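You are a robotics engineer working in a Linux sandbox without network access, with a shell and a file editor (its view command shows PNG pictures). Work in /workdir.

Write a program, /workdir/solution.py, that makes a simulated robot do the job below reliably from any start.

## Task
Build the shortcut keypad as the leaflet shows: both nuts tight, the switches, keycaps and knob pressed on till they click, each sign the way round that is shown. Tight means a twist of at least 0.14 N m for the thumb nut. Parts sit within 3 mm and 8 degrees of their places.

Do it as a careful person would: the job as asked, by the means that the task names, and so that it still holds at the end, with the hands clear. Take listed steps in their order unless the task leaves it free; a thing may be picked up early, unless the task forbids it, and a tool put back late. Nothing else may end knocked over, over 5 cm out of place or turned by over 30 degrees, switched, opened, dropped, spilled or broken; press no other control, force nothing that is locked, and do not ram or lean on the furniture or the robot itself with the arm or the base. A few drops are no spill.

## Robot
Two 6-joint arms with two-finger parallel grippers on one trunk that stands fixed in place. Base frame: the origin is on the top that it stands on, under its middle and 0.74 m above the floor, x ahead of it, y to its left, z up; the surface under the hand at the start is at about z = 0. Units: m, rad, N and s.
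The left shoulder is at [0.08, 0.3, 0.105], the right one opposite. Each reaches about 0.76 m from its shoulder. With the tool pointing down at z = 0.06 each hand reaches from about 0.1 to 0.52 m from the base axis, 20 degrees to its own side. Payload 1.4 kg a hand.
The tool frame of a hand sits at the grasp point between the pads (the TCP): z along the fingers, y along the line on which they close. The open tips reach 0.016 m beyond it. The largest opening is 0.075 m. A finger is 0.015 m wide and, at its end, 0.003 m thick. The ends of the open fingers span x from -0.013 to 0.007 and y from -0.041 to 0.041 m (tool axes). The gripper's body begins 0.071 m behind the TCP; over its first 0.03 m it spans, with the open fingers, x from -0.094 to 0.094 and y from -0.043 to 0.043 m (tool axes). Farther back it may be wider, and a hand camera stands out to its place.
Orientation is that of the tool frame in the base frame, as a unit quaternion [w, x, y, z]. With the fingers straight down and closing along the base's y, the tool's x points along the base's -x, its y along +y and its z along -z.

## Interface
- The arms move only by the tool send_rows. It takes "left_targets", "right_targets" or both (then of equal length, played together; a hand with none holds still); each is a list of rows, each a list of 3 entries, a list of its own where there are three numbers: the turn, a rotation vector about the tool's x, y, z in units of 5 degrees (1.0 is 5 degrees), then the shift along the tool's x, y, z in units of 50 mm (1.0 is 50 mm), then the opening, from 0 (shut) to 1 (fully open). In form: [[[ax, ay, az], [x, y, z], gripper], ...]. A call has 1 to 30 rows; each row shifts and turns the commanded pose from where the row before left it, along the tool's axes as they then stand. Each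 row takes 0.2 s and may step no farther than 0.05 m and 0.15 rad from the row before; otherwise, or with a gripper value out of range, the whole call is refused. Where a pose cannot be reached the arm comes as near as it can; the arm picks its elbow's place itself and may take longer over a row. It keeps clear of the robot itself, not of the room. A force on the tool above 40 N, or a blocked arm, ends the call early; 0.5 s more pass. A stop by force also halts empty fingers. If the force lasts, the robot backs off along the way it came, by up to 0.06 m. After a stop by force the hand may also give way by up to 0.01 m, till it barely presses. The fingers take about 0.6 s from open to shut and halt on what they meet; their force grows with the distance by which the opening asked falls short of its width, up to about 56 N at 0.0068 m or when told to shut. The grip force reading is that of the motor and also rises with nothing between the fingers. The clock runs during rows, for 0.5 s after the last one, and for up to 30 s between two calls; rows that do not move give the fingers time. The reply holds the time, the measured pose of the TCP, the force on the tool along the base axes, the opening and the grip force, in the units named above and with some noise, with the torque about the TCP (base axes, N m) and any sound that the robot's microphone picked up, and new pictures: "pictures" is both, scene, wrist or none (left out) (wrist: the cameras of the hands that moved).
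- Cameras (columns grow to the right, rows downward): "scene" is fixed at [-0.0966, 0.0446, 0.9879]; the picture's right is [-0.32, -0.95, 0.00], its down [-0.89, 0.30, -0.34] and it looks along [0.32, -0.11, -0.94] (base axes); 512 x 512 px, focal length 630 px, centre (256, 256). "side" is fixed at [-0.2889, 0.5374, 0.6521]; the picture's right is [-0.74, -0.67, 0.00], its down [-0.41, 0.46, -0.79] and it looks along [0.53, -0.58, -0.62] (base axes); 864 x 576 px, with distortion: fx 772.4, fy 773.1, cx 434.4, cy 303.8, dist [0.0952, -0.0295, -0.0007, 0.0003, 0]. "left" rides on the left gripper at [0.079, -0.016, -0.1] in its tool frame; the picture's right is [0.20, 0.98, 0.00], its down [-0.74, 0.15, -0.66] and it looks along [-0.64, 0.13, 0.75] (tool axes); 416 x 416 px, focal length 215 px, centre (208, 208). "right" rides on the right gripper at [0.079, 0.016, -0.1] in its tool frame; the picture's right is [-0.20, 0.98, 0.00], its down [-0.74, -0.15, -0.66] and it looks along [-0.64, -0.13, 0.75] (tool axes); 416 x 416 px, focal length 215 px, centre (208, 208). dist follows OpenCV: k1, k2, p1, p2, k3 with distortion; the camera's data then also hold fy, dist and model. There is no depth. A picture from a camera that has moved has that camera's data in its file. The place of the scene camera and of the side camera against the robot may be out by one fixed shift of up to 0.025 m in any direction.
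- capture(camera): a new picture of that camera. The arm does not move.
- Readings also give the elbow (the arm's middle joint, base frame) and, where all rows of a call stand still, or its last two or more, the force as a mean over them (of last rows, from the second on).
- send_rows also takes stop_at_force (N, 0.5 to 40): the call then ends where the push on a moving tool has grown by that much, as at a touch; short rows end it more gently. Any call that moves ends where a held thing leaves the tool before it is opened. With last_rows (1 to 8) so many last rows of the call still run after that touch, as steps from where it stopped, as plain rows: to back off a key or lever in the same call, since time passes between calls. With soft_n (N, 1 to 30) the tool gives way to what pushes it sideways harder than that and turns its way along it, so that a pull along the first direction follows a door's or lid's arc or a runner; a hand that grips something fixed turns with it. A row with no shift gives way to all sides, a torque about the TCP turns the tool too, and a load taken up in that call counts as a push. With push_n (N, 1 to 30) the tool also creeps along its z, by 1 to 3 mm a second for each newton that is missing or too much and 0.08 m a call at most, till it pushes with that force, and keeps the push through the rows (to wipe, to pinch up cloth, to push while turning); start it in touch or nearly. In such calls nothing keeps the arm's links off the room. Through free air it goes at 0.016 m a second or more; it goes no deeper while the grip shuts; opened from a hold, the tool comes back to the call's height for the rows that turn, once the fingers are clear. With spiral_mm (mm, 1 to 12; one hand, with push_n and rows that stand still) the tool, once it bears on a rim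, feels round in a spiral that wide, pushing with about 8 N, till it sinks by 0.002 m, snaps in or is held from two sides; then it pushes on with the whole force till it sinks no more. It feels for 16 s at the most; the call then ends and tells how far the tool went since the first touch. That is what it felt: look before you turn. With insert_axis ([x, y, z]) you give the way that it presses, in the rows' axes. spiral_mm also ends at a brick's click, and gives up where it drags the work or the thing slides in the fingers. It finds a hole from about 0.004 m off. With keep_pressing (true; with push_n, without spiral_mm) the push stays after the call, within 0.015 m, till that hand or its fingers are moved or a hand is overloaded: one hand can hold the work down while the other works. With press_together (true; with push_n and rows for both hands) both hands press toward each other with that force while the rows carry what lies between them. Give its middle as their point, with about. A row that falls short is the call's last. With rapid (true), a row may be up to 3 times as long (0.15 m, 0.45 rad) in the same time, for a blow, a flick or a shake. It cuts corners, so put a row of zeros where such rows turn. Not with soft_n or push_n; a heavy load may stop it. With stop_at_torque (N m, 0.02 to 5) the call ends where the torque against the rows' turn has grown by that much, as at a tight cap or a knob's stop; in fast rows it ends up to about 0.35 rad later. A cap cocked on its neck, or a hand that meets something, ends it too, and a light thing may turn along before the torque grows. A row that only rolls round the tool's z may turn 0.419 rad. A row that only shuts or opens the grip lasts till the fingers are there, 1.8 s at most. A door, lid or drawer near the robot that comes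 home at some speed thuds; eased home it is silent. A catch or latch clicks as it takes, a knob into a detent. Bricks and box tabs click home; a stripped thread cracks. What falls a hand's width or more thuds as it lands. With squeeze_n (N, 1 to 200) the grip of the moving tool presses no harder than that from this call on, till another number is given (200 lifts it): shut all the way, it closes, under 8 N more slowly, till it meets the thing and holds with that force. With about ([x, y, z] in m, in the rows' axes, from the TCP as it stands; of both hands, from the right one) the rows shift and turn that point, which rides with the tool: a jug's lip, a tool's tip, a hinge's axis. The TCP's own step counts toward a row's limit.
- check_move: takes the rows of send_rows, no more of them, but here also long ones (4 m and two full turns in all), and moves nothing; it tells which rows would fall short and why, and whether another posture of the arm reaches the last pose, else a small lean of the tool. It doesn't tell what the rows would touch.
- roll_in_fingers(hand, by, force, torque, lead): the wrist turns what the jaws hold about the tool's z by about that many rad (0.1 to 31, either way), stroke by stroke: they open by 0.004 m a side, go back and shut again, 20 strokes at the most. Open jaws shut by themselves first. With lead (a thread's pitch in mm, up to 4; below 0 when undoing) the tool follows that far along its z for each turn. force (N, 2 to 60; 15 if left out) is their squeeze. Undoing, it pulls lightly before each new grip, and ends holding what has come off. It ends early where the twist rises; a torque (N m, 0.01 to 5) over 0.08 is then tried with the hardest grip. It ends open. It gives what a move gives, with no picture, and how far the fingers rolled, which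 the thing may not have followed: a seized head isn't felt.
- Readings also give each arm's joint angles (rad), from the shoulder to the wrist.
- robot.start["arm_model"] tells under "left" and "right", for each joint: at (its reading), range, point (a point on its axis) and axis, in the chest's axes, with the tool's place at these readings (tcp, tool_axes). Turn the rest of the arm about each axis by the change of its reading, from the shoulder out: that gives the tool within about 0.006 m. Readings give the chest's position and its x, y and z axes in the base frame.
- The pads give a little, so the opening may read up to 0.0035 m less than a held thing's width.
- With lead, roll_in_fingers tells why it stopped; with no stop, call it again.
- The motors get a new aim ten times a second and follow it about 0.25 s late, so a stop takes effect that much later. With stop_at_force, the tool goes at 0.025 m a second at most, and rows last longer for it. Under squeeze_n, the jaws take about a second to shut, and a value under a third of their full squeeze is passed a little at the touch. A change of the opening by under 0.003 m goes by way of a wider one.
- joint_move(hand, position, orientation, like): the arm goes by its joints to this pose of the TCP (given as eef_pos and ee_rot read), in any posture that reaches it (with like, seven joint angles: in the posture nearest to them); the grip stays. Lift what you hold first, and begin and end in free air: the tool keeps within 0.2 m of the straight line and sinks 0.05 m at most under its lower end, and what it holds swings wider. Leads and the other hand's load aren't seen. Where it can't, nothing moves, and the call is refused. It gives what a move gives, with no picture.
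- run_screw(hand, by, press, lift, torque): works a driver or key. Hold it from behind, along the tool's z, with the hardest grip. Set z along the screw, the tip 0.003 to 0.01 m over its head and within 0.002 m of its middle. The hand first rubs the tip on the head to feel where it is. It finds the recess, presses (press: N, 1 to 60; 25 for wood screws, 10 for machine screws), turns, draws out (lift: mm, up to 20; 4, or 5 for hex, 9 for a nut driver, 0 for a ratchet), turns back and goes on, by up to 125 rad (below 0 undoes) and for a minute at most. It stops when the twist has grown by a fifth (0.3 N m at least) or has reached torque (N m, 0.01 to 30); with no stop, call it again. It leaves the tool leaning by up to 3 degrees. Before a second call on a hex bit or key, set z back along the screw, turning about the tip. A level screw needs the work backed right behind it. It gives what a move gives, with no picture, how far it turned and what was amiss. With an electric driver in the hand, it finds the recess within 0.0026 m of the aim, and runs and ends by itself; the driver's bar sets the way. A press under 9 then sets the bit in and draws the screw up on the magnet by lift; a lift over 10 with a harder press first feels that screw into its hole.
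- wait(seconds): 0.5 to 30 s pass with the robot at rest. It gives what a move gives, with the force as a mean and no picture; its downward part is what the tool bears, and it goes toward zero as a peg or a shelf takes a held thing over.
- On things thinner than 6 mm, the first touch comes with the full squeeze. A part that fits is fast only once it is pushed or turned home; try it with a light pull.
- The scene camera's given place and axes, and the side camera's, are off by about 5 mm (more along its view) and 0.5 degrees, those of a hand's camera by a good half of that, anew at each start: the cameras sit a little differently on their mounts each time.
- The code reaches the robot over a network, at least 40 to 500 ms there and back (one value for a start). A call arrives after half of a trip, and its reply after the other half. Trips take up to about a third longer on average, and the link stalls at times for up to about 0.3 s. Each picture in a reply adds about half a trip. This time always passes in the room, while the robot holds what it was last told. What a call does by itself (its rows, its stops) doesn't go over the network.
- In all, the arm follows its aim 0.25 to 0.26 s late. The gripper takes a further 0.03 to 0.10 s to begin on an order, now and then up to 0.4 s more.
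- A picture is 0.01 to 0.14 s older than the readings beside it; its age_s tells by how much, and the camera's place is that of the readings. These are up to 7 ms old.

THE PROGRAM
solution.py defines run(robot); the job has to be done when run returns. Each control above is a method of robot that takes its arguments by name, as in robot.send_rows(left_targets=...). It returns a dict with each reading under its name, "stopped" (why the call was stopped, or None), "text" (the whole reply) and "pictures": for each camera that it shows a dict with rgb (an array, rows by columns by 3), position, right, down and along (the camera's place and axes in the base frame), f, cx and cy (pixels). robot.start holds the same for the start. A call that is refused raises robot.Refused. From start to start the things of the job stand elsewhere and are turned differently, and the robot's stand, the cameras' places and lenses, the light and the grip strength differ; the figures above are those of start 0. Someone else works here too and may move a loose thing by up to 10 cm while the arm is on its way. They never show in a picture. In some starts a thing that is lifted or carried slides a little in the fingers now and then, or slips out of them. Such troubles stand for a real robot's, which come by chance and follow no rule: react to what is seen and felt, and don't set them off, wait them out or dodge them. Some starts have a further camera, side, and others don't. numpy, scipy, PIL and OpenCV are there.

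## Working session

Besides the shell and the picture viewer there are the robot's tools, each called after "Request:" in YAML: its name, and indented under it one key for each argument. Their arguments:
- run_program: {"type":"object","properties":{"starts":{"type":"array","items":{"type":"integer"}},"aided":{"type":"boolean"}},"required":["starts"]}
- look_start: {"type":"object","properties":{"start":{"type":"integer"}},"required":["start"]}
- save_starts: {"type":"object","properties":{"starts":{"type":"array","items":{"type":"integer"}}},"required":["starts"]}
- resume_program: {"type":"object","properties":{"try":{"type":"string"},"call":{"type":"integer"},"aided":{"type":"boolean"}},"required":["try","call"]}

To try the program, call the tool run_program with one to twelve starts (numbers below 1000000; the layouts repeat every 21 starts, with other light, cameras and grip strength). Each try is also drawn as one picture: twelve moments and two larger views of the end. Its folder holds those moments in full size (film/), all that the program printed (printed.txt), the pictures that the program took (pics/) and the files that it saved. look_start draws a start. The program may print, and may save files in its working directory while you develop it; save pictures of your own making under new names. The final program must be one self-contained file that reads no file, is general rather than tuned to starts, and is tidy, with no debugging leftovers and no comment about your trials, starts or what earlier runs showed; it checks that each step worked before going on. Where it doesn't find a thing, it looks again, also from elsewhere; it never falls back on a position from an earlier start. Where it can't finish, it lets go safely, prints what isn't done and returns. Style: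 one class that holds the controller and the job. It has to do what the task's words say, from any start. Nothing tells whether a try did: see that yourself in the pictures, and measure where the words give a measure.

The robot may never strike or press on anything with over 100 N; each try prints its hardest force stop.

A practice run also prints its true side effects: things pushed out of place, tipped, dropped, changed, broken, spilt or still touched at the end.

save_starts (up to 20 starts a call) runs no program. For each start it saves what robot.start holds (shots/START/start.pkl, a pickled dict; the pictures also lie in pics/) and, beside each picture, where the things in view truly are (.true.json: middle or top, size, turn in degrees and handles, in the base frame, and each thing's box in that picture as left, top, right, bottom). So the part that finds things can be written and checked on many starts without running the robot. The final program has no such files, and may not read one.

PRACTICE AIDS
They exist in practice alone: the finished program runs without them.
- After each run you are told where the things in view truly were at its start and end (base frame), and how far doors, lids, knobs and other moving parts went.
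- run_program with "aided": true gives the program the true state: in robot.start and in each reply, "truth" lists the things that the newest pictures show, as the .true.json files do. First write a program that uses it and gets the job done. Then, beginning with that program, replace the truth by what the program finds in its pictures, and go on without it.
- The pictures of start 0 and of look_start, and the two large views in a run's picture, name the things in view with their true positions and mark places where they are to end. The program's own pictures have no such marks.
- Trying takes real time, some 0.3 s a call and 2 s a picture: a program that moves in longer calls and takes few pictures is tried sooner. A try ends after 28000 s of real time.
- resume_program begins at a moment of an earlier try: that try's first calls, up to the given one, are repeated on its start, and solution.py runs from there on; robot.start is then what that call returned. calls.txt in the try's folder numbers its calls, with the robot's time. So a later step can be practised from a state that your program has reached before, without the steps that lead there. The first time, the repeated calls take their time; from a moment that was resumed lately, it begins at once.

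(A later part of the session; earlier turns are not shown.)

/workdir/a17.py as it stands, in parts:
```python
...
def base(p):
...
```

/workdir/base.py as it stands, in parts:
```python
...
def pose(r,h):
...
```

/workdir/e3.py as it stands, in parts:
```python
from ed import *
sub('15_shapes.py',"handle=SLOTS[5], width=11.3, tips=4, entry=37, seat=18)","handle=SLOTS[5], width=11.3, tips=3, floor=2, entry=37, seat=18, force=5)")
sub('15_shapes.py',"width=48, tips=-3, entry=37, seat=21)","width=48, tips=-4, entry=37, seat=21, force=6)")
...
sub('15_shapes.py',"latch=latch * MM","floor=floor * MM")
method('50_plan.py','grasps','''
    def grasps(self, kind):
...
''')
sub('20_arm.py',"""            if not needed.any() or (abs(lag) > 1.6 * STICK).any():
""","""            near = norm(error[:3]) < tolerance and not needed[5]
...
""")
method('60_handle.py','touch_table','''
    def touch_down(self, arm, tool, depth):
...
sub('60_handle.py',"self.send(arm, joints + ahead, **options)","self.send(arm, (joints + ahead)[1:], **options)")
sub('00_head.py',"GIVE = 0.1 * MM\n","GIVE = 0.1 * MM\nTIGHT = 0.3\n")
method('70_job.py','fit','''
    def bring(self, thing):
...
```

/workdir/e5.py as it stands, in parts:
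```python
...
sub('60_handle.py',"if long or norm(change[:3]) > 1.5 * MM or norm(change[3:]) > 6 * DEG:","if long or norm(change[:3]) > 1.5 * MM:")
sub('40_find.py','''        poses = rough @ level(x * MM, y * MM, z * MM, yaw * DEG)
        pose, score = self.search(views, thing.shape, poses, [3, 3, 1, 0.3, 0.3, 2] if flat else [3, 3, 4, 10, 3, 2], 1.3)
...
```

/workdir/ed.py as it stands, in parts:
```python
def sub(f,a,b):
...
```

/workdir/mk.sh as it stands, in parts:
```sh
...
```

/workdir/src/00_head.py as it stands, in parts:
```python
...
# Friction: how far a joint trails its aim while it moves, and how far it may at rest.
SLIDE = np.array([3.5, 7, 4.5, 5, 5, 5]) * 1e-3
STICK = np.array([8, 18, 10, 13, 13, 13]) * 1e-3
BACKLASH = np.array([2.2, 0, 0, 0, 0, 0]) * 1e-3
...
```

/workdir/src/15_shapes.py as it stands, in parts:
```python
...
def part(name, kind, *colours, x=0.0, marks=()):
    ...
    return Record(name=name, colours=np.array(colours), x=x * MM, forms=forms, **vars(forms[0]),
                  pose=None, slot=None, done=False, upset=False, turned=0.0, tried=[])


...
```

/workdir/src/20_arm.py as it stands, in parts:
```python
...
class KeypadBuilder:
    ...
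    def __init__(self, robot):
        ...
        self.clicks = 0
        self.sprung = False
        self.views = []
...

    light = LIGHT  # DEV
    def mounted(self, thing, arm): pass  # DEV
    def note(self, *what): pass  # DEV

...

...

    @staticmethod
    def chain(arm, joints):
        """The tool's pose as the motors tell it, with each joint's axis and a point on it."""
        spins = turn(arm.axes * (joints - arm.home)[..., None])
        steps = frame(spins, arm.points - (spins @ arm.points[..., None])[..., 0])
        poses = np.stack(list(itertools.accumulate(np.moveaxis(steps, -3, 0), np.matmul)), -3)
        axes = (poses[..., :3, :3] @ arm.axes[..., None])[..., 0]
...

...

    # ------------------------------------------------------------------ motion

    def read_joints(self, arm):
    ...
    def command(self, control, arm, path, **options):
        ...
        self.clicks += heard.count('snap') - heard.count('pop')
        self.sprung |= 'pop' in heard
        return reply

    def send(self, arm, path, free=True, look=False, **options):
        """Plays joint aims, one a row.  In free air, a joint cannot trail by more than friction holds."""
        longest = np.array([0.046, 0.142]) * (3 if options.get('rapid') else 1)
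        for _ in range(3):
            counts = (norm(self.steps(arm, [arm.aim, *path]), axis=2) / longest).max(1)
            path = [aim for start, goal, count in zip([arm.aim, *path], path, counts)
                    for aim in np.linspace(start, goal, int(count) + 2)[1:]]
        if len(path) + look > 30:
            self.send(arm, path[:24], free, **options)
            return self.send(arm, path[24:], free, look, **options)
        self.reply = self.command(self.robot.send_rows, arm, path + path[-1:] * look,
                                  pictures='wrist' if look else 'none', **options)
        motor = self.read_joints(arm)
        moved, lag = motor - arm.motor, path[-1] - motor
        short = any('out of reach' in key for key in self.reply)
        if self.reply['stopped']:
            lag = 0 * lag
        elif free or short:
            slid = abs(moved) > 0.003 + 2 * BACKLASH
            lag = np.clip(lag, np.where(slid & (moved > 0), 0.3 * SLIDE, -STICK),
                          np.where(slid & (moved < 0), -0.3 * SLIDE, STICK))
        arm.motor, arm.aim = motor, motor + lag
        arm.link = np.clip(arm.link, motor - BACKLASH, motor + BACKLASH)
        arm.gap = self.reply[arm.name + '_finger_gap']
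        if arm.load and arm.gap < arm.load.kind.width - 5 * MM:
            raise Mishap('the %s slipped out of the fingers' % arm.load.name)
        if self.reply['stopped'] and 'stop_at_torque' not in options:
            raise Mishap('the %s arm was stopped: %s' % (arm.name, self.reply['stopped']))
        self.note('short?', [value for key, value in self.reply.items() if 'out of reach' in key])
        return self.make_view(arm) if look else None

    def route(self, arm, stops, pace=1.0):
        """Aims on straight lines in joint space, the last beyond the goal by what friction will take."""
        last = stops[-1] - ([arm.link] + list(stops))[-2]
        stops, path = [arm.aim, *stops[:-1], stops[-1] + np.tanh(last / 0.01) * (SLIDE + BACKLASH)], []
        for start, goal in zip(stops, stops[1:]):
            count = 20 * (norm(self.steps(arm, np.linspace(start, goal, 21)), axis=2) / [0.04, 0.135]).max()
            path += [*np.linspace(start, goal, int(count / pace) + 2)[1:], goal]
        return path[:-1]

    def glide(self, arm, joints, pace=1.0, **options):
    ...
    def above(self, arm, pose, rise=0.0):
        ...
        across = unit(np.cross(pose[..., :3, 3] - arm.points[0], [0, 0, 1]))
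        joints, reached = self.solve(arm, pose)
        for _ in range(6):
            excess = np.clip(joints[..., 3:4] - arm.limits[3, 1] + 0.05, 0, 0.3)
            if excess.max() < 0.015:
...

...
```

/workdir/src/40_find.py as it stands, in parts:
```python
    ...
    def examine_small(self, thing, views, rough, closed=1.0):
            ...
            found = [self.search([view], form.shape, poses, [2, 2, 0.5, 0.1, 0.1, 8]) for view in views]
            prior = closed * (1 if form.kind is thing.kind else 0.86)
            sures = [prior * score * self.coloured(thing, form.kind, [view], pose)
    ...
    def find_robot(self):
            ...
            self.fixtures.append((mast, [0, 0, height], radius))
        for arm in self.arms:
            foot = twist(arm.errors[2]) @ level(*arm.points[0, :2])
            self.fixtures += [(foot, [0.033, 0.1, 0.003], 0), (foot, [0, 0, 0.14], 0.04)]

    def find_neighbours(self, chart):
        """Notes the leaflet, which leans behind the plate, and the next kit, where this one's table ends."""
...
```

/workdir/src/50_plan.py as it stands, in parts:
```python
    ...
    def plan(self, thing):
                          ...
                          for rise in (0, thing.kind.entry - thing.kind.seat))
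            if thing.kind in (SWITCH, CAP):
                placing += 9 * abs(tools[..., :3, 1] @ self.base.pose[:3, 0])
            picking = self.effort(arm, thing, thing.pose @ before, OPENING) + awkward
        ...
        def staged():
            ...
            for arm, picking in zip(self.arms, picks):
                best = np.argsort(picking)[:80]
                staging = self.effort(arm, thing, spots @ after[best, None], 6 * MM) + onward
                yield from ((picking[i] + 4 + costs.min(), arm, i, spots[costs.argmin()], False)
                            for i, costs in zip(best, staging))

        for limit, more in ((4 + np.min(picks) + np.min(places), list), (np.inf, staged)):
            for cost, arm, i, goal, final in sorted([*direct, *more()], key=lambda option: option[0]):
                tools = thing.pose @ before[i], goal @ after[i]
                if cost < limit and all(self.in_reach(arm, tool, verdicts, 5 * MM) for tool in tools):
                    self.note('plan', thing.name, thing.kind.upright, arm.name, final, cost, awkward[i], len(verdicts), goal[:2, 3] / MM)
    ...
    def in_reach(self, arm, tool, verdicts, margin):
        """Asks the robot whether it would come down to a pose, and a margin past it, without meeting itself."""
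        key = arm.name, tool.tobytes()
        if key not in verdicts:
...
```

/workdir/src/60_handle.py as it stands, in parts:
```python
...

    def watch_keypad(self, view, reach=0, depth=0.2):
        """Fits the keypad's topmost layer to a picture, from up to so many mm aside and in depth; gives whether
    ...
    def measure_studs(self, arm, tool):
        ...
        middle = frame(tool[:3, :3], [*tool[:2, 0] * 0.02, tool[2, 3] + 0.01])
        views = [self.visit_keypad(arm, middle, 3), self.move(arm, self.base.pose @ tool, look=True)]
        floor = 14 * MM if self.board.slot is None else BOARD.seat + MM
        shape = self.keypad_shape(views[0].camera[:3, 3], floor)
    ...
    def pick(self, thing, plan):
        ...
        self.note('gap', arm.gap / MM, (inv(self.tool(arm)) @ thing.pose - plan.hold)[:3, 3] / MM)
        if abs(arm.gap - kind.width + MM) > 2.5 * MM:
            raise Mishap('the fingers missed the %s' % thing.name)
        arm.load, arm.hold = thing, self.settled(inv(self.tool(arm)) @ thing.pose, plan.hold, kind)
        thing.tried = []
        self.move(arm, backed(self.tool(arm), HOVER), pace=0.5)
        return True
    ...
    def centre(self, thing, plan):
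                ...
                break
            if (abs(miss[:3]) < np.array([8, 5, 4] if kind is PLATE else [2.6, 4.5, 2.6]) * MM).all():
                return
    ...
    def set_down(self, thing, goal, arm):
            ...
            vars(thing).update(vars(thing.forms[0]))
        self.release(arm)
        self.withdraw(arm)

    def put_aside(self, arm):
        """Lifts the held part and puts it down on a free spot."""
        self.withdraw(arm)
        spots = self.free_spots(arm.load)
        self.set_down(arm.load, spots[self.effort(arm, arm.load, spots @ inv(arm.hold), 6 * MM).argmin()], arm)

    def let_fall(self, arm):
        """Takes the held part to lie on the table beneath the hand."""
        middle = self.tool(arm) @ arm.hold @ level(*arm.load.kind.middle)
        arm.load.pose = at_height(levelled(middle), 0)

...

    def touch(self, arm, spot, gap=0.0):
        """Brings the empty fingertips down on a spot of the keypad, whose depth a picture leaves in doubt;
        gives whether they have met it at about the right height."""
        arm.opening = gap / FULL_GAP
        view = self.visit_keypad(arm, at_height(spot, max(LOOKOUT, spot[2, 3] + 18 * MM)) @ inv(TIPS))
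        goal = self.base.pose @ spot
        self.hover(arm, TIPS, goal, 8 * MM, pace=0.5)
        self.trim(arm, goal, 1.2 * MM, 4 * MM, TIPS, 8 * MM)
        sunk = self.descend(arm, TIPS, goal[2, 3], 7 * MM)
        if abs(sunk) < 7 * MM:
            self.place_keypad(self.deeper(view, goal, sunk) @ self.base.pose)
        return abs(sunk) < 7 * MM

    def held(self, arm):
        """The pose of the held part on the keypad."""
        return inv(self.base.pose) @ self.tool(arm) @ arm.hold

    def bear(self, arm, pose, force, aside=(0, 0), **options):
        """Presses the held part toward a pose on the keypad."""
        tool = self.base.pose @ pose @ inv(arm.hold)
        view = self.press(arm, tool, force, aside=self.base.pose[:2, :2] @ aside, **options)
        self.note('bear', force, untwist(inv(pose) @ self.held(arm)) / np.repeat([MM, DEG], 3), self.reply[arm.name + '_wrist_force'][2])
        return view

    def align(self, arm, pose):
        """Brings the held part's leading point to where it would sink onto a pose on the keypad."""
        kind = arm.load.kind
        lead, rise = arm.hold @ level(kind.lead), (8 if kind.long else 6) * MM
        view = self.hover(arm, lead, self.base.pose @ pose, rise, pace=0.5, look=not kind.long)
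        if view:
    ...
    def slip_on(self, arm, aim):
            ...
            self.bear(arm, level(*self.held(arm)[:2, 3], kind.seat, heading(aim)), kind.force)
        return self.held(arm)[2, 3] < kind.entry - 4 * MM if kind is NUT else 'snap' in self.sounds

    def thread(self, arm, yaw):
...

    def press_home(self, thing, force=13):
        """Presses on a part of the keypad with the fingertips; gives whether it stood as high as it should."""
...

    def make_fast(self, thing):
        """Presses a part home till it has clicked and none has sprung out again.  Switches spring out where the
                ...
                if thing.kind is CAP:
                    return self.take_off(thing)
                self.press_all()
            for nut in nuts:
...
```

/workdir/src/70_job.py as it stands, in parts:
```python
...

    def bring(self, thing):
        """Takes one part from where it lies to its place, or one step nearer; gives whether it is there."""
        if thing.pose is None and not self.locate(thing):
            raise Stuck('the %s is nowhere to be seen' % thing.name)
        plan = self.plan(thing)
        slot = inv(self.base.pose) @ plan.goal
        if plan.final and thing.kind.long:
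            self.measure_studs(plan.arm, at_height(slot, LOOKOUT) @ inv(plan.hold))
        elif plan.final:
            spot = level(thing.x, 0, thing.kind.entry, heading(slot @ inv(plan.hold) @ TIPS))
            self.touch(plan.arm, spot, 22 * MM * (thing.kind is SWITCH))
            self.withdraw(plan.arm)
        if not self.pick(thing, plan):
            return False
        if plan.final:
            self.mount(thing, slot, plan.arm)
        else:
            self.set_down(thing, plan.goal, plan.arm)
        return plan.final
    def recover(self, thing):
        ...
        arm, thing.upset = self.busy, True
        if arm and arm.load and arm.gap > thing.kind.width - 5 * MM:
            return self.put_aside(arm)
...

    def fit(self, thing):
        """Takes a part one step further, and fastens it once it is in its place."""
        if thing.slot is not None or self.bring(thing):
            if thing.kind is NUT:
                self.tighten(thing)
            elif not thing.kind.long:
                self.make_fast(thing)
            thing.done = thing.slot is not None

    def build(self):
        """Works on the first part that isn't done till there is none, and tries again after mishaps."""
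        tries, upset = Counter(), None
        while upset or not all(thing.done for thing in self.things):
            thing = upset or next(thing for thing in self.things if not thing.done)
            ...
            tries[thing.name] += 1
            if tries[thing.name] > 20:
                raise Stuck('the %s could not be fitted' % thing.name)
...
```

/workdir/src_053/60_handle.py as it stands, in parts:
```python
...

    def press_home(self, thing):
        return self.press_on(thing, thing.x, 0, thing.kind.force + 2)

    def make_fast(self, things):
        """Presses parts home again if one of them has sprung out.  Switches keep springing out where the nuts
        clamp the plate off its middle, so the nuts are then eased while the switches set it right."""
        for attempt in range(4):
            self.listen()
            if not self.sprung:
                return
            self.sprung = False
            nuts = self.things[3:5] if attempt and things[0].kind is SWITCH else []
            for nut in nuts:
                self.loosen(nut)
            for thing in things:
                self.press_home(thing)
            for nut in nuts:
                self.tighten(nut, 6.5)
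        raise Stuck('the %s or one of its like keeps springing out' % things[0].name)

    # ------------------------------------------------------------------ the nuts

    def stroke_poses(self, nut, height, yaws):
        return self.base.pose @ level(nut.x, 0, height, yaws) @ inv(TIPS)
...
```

```bash
cd /workdir; cat > c1.py <<'EOF'
from ed import *
sub('00_head.py','''SLIDE = np.array([3.5, 7, 4.5, 5, 5, 5]) * 1e-3
STICK = np.array([8, 18, 10, 13, 13, 13]) * 1e-3''','''SLIDE = np.array([4, 8.5, 7, 6, 6.5, 6]) * 1e-3
STICK = 2 * SLIDE''')
sub('20_arm.py','self.sprung = False','self.sprung = 0')
sub('20_arm.py',"self.sprung |= 'pop' in heard","self.sprung += heard.count('pop')")
method('20_arm.py','send','''
    def send(self, arm, path, free=True, look=False, **options):
        """Plays joint aims, one a row, and notes where the arm has got to."""
        longest = np.array([0.046, 0.142]) * (3 if options.get('rapid') else 1)
        path = np.clip(path, *(arm.limits + [0.01, -0.01]).T)
        for _ in range(3):
            counts = (norm(self.steps(arm, [arm.aim, *path]), axis=2) / longest).max(1)
            path = [aim for start, goal, count in zip([arm.aim, *path], path, counts)
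                    for aim in np.linspace(start, goal, int(count) + 2)[1:]]
        if len(path) + look > 30:
            self.send(arm, path[:24], free, **options)
            return self.send(arm, path[24:], free, look, **options)
        self.reply = self.command(self.robot.send_rows, arm, path + path[-1:] * look,
                                  pictures='wrist' if look else 'none', **options)
        motor = self.read_joints(arm)
        arm.motor, arm.aim = motor, motor + self.lag(arm, path, motor, free)
        arm.link = np.clip(arm.link, motor - BACKLASH, motor + BACKLASH)
        arm.gap = self.reply[arm.name + '_finger_gap']
        if arm.load and arm.gap < arm.load.kind.width - 5 * MM:
            raise Mishap('the %s slipped out of the fingers' % arm.load.name)
        if self.reply['stopped'] and 'stop_at_torque' not in options:
            raise Mishap('the %s arm was stopped: %s' % (arm.name, self.reply['stopped']))
        self.note('short?', [value for key, value in self.reply.items() if 'out of reach' in key])
        return self.make_view(arm) if look else None

    def lag(self, arm, path, motor, free):
        """How far the robot's aim lies from its joints after a path.  Rows are only steps, so errors would add up;
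        but in free air nothing else than friction holds a joint back."""
        lag = path[-1] - motor
        if self.reply['stopped']:
            return 0 * lag
        if any('out of reach' in key for key in self.reply):
            return lag.clip(-SLIDE, SLIDE)
        if not free or abs(self.reply[arm.name + '_wrist_force'][2]) > 3:
            return lag
        joints, stretch = arm.motor, 0
        for aim in path:
            step = joints.clip(aim - SLIDE, aim + SLIDE) - joints
            joints, stretch = joints + step, np.where(step * stretch < 0, step, stretch + step)
        return (lag + 0.25 * (abs(stretch) > 0.012) * (np.sign(stretch) * SLIDE - lag)).clip(-STICK, STICK)
''')
sub('15_shapes.py','pose=None, slot=None, done=False','pose=None, origin=None, slot=None, done=False')
sub('40_find.py','(1 if form.kind is thing.kind else 0.86)','(1 if form.kind.upright else 0.85)')
# planning
sub('50_plan.py','''            if thing.kind in (SWITCH, CAP):
                placing += 9 * abs(''','''            if thing.kind in (SWITCH, CAP, KNOB):
                placing += 25 * abs(''')
sub('50_plan.py','''        for arm in self.arms:
            tools = targets[:, None] @ after[plain]
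''','''        for arm in self.arms:
            if abs(arm.gap - thing.kind.width - OPENING - 2 * MM) > 5.5 * MM:
                self.grip(arm, thing.kind.width + OPENING)
            tools = targets[:, None] @ after[plain]
''')
sub('50_plan.py','best = np.argsort(picking)[:80]','usable = np.flatnonzero(picking < np.inf)')
sub('50_plan.py','spots @ after[best, None]','spots @ after[usable, None]')
sub('50_plan.py','zip(best, staging)','zip(usable, staging)')
sub('50_plan.py','''        for limit, more in ((4 + np.min(picks) + np.min(places), list), (np.inf, staged)):
''','''        best = 4 + np.min(picks) + np.min(places)
        for limit, more, margin in (best, list, 5 * MM), (np.inf, staged, 5 * MM), (np.inf, staged, 1.5 * MM):
''')
sub('50_plan.py','self.in_reach(arm, tool, verdicts, 5 * MM) for tool in tools','self.in_reach(arm, tool, verdicts, margin) for tool in tools')
sub('50_plan.py','key = arm.name, tool.tobytes()','key = arm.name, tool.tobytes(), margin')
# handling
sub('60_handle.py','''    def watch_keypad(self''','''    def ground_keypad(self):
        """Forgets what has been measured of the keypad's height and lean."""
        self.place_keypad(at_height(levelled(self.base.pose), 0))

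    def watch_keypad(self''')
sub('60_handle.py','''        views = [self.visit_keypad(arm, middle, 3), self.move(arm, self.base.pose @ tool, look=True)]
''','''        self.ground_keypad()
        views = [self.visit_keypad(arm, middle, 3), self.visit_keypad(arm, tool)]
''')
sub('60_handle.py','''        if abs(arm.gap - kind.width + MM) > 2.5 * MM:
''','''        if not kind.width - 3.5 * MM < arm.gap < (kind.width if plan.final else breadth) + 1.5 * MM:
''')
sub('60_handle.py','''        thing.tried = []
''','''        thing.origin, thing.tried = thing.pose, []
''')
sub('60_handle.py','''        for _ in range(3):
            expected, grasp =''','''        tolerance = np.array([8, 5, 4] if kind is PLATE else [2.6 if plan.final else 4, 4.5, 2.6]) * MM
        for _ in range(3):
            expected, grasp =''')
sub('60_handle.py','(abs(miss[:3]) < np.array([8, 5, 4] if kind is PLATE else [2.6, 4.5, 2.6]) * MM).all()','(abs(miss[:3]) < tolerance).all()')
method('60_handle.py','put_aside','''
    def put_aside(self, arm):
        """Lifts the held part and puts it down on a free spot, or else where it was taken from."""
        self.withdraw(arm)
        spots = np.array([*self.free_spots(arm.load), arm.load.origin])
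        tools = spots @ inv(arm.hold)
        efforts = self.effort(arm, arm.load, tools, 6 * MM)
        best = next((i for i in np.argsort(efforts) if efforts[i] < 20 and self.in_reach(arm, tools[i], {}, MM)), -1)
        self.set_down(arm.load, spots[best], arm)
''')
method('60_handle.py','touch','''
    def touch(self, arm, spot, gap=0.0):
        """Brings the empty fingertips down on a spot of the keypad, whose depth a picture leaves in doubt;
        gives whether they have met it at about the right height, and draws them back if not."""
        arm.opening = gap / FULL_GAP
        for _ in range(2):
            view = self.visit_keypad(arm, at_height(spot, max(LOOKOUT, spot[2, 3] + 18 * MM)) @ inv(TIPS))
            goal = self.base.pose @ spot
            self.hover(arm, TIPS, goal, 8 * MM, pace=0.5)
            self.trim(arm, goal, 1.2 * MM, 4 * MM, TIPS, 8 * MM)
            sunk = self.descend(arm, TIPS, goal[2, 3], 7 * MM)
            if abs(sunk) < 7 * MM:
                self.place_keypad(self.deeper(view, goal, sunk) @ self.base.pose)
                return True
            self.withdraw(arm)
            self.ground_keypad()
        return False

    def feel_keypad(self, thing, arm, yaw):
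        """Feels how high the keypad stands, on a broad face at or beside a small part's place."""
        spot, gap = level(thing.x, 0, PLATE.seat + PLATE.top, yaw), 22 * MM
        if thing.kind is CAP:
            spot, gap = at_height(spot, CAP.entry), 0
        elif thing.kind is KNOB:
            spot, gap = level(SLOTS[4] * MM, 0, CAP.seat + CAP.top, yaw), 0
        if not self.touch(arm, spot, gap):
            raise Mishap('the keypad is not felt where the %s belongs' % thing.name)
        self.withdraw(arm)
''')
sub('60_handle.py',"""        return self.held(arm)[2, 3] < kind.entry - 4 * MM if kind is NUT else 'snap' in self.sounds
""","""        sunk = kind.entry - self.held(arm)[2, 3] - GIVE * kind.force
        return 'snap' in self.sounds or (sunk > 4 * MM and kind is not CAP)
""")
sub('60_handle.py','''        self.release(arm)
        thing.slot, thing.pose''','''        self.release(arm, (22 if kind in (SWITCH, CAP, KNOB) else 10) * MM)
        thing.slot, thing.pose''')
method('60_handle.py','press_home','''
    def press_home(self, thing):
        """Presses on a part of the keypad with the fingertips; gives whether it stood as high as it should."""
        spots = level(thing.x, 0, thing.kind.seat + thing.kind.top, np.arange(0, 360, 15) * DEG)
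        tools, verdicts = self.base.pose @ spots @ inv(TIPS), {}
        options = [(cost + (arm is not self.busy) + 3 * abs(spot[1, 0]), arm, spot, tool) for arm in self.arms
                   for cost, spot, tool in zip(self.effort(arm, thing, tools, -thing.kind.width), spots, tools)]
        for cost, arm, spot, tool in sorted(options, key=lambda option: option[0]):
            if cost < np.inf and self.in_reach(arm, tool, verdicts, 3 * MM):
                break
        else:
            raise Stuck('no hand can press on the %s' % thing.name)
        clicks = self.clicks
        if not self.touch(arm, spot):
            return False
        for force in (13, 19):
            if self.clicks == clicks:
                self.press(arm, self.tool(arm), force)
        self.send(arm, [arm.motor], free=False)
        self.withdraw(arm)
        self.note('pressed', thing.name, self.clicks, self.sounds)
        return True
''')
method('60_handle.py','make_fast','''
    def make_fast(self):
        """Presses on the parts of the keypad, the newest first, till all have clicked.  Switches spring out where
        the nuts clamp the plate off its middle, so the nuts are eased while the switches set it right."""
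        parts = [thing for thing in reversed(self.things[5:]) if thing.slot is not None]
        parts.sort(key=lambda thing: thing.done)
        caps, sprung = [thing for thing in parts if thing.kind is CAP], self.sprung
        self.note('make_fast', self.unlatched(), sprung)
        for nut in self.nuts:
            if nut.done and sprung > bool(caps):
                self.loosen(nut)
        bare = [thing for thing in parts if thing in caps or all(thing.x != cap.x for cap in caps)]
        for thing in (bare if sprung else bare[:1]) + bare[:1]:
            if not self.press_home(thing):
                break
            if not self.unlatched() or self.sprung > sprung:
                return
        else:
            if sprung and caps:
                return self.take_off(caps[0])
        thing.slot, thing.done, thing.upset = None, False, True
        raise Mishap('the %s does not sit in its place' % thing.name)
''')
method('60_handle.py','press_all','')
method('60_handle.py','take_off','''
    def grip_cap(self, cap):
        """Grips a keycap where it sits on the keypad; gives the arm."""
        plan = self.plan(cap)
        arm = plan.arm
        if not self.touch(arm, level(cap.x, 0, CAP.seat + CAP.top, heading(cap.slot @ plan.grasp @ TIPS))):
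            raise Mishap('the %s is not felt in its place' % cap.name)
        self.move(arm, backed(self.tool(arm), 8 * MM), pace=0.3)
        self.grip(arm, CAP.width + OPENING)
        self.move(arm, cap.pose @ plan.grasp, pace=0.3)
        self.trim(arm, cap.pose @ plan.grasp, MM, MM)
        self.grip(arm, 0, squeeze_n=FIRM)
        arm.hold = self.settled(inv(self.tool(arm)) @ cap.pose, plan.hold, CAP)
        return arm

    def take_off(self, cap):
        """Pulls a keycap off a switch that has come loose beneath it, as that will not click through the cap.  A
        twist jams the switch in the plate meanwhile."""
        arm, sprung = self.grip_cap(cap), self.sprung
        for yaw, rise in grid([18 * DEG, 30 * DEG], np.arange(4) * 3 * MM).T:
            self.move(arm, cap.pose @ level(0, 0, rise, yaw) @ inv(arm.hold), pace=0.3, free=False)
            self.note('pull', yaw / DEG, rise / MM, untwist(inv(cap.slot) @ self.held(arm)) / np.repeat([MM, DEG], 3), self.reply[arm.name + '_wrist_force'][2], self.reply[arm.name + '_ft_torque'][2])
            if self.sprung > sprung:
                arm.load, cap.slot, cap.done, self.sprung = cap, None, False, 1
                next(thing for thing in self.things[5:] if thing.x == cap.x).done = False
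                return self.put_aside(arm)
        self.bear(arm, cap.slot, CAP.force)
        raise Stuck('the switch under the %s has come loose' % cap.name)
''')
method('70_job.py','bring','''
    def bring(self, thing):
        """Takes a part from where it lies to its place, or one step nearer."""
        if thing.pose is None and not self.locate(thing):
            raise Stuck('the %s is nowhere to be seen' % thing.name)
        plan = self.plan(thing)
        slot = inv(self.base.pose) @ plan.goal
        if plan.final and thing.kind.long:
            self.measure_studs(plan.arm, at_height(slot, LOOKOUT) @ inv(plan.hold))
        elif plan.final:
            self.feel_keypad(thing, plan.arm, heading(slot @ inv(plan.hold) @ TIPS))
        if self.unlatched() or not self.pick(thing, plan):
            return
        if plan.final:
            self.mount(thing, slot, plan.arm)
        else:
            self.set_down(thing, plan.goal, plan.arm)
''')
method('70_job.py','fit','''
    def fit(self, thing):
        """Takes a part one step further, once all that is on the keypad has clicked."""
        if self.unlatched():
            return self.make_fast()
        self.sprung = 0
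        if thing.slot is None:
            self.bring(thing)
        elif thing.kind is NUT:
            self.tighten(thing)
        else:
            thing.done = True
''')
sub('70_job.py','arm.gap > thing.kind.width - 5 * MM','arm.gap > arm.load.kind.width - 5 * MM')
sub('70_job.py','tries[thing.name] > 20','tries[thing.name] > 30')
EOF
python c1.py && ./mk.sh; grep -n "STICK" src/*.py; grep -n "mounted\|self.light" src/*.py; cat runs/059_start130/printed.txt | tail -2; cat fake.py | head -40
```

```text
src/00_head.py:29:STICK = 2 * SLIDE
src/20_arm.py:172:        return (lag + 0.25 * (abs(stretch) > 0.012) * (np.sign(stretch) * SLIDE - lag)).clip(-STICK, STICK)
src/20_arm.py:236:            if not step.any() or (way * lag > 2.2 * STICK).any():
src/20_arm.py:33:    def mounted(self, thing, arm): pass  # DEV
src/60_handle.py:336:            self.grip(arm, 0, squeeze_n=self.light)
src/60_handle.py:349:        self.mounted(thing, arm)  # DEV
Not done: pink keycap, cream keycap, knob
cpu 123
# replay a run's survey offline:  b=replay(run)
from dv import *
import json
from PIL import Image
class Fake:
    Refused=RuntimeError
    def __init__(s,run):
        s.d=glob.glob('/workdir/runs/'+run)[0];s.L=pickle.load(open(s.d+'/log.pkl','rb'));s.i=0;s.P=sorted(glob.glob(s.d+'/pics/*.png'));s.log=[0]
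        s.start=dict(s.L[0][2],pictures={n:s.pic(s.d+'/pics/000_%s.png'%n) for n in('left','right')});s.P=[p for p in s.P if '/000_' not in p]
    def pic(s,p): return dict(json.load(open(p[:-3]+'json')),rgb=np.array(Image.open(p).convert('RGB')))
    def send_rows(s,**k):
        s.i+=1;n,k0,r=s.L[s.i];r=dict(r)
        if k0.get('pictures')=='wrist': p=s.P.pop(0);r['pictures']={p.split('_')[-1][:-4]:s.pic(p)}
        return r
def replay(run):
    b=KeypadBuilder(Fake(run));b.survey();print(b.calibrate());return b
```

```bash
cd /workdir; cat > c2.py <<'EOF'
from ed import *
sub('20_arm.py','''            joints, reached = self.solve(arm, pose)
        return joints, reached
''','''            joints, reached = self.solve(arm, pose)
        return self.within(arm, joints), reached
''')
sub('20_arm.py','''        path = np.clip(path, *(arm.limits + [0.01, -0.01]).T)
''','''        path = self.within(arm, path)
''')
sub('20_arm.py','''    # ------------------------------------------------------------------ motion
''','''    @staticmethod
    def within(arm, joints):
        return np.clip(joints, *(arm.limits + [0.01, -0.01]).T)

    # ------------------------------------------------------------------ motion
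''')
sub('20_arm.py','''    light = LIGHT  # DEV
    def mounted(self, thing, arm): pass  # DEV
''','')
sub('60_handle.py','self.light','LIGHT')
sub('60_handle.py','''        self.mounted(thing, arm)  # DEV
''','')
EOF
python c2.py && ./mk.sh
cat > exp061.py <<'EOF'
import sys,os;sys.path.insert(0,'/workdir')
from dv import *
S=int(os.getcwd().split('start')[-1])
class Exp(Dev):
    limit=1400
    def show(s,tag):
        r=s.robot.capture(camera='scene')
        s.note(tag,[(t['name'][:9],int(round(t['foot_top_z'][0]*1e3)),int(round(t['foot_top_z'][1]*1e3))) for t in r.get('truth') or [] if any(k in t['name'] for k in('keycap','knob','switch','thumb'))])
    def build(s):
        Dev.build(s);s.show('BUILT')
        if s.calls()>1180: return
        cap=s.things[-2];arm=s.grip_cap(cap);n=s.sprung
        if S%4==1:
            for z in (2,4,6,8,10):
                s.move(arm,cap.pose@level(z=z*MM)@inv(arm.hold),pace=.3,free=False)
                if s.sprung>n: break
        else:
            s.bear(arm,level(*s.held(arm)[:2,3],CAP.seat,heading(s.held(arm))),8);aim=arm.aim.copy()
            spin=np.linalg.solve(s.jacobian(arm,arm.link,arm.hold),[0,0,0,*(s.base.pose[:3,1]*DEG)])
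            for a in (1,-1,2,-2,3,-3,4,-4):
                if s.sprung>n: break
                s.send(arm,np.linspace(arm.aim,aim+a*spin,4)[1:],free=False)
            s.send(arm,np.linspace(arm.aim,aim,4)[1:],free=False)
        s.note('PROVOKED',s.sprung-n);s.release(arm,22*MM);s.withdraw(arm);cap.done=False
        Dev.build(s);s.show('REBUILT')
def run(robot): session(robot,Exp)
EOF
cp exp061.py solution.py
cat > y1.py <<'EOF'
from dv import *
from rp import load
import time
b=load('059_start130','teal_keycap')
class R:
    Refused=RuntimeError
    def check_move(s,**k): return {'text':'every row is in reach'}
b.robot=R();b.grip=lambda a,g,**k:setattr(a,'gap',g);b.busy=None;b.sprung=0;b.note=lambda *w:print(*map(fmt,w))
for t in b.things[10:]:
    t0=time.time();p=b.plan(t);print(time.time()-t0)
b.in_reach=lambda *a:False
t0=time.time()
try: b.plan(b.things[-1])
except Stuck as e: print(e,time.time()-t0)
a=b.arms[0];b.reply={'stopped':None,'left_wrist_force':[0,0,0]}
print(b.lag(a,[a.motor+.1,a.motor+.05],a.motor+.055,True)*1e3)
EOF
python y1.py; df -h /workdir | tail -1
```

```text
plan teal keycap True right True 4.0 0.00 2 [134.6 -118.6]
0.1323714256286621
plan orange keycap True right True 3.8 0.00 2 [158.6 -119.0]
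0.12576723098754883
plan purple keycap True right True 1.9 0.00 2 [182.6 -119.4]
0.13222956657409668
plan pink keycap True right True 5.5 0.00 2 [206.6 -119.8]
0.1321399211883545
plan cream keycap True right True 3.2 0.00 2 [230.6 -120.2]
0.13568115234375
plan knob True right True 0.86 0.00 2 [254.6 -120.6]
0.25585007667541504
/dev/vda        252G  5.7G   76G   7% /
Traceback (most recent call last):
  File "/workdir/y1.py", line 13, in <module>
    try: b.plan(b.things[-1])
         ~~~~~~^^^^^^^^^^^^^^
  File "/workdir/kp.py", line 1193, in plan
    for cost, arm, i, goal, final in sorted([*direct, *more()], key=lambda option: option[0]):
                                            ^^^^^^^^^^^^^^^^^^
  File "/workdir/kp.py", line 1187, in staged
    staging = self.effort(arm, thing, spots @ after[usable, None], 6 * MM) + onward
              ~~~~~~~~~~~^^^^^^^^^^^^^^^^^^^^^^^^^^^^^^^^^^^^^^^^^^^^^^^^^
  File "/workdir/kp.py", line 1125, in effort
    joints, reached = self.solve(arm, tools, 0.05)
                      ~~~~~~~~~~^^^^^^^^^^^^^^^^^^
  File "/workdir/kp.py", line 413, in solve
    if abs(error).max() < 1e-5:
       ~~~~~~~~~~~~~~^^
    return umr_maximum(a, axis, None, out, keepdims, initial, where)
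ValueError: zero-size array to reduction operation maximum which has no identity
```

```bash
cd /workdir; python -c "
from ed import *
sub('20_arm.py','abs(error).max() < 1e-5','abs(error).max(initial=0) < 1e-5')"; ./mk.sh; python y1.py | tail -2; cp -r src src_061
```

```text
no hand can reach the knob 3.025749921798706
[-4.8 -5.9 -5.5 -5.2 -5.4 -5.2]
```

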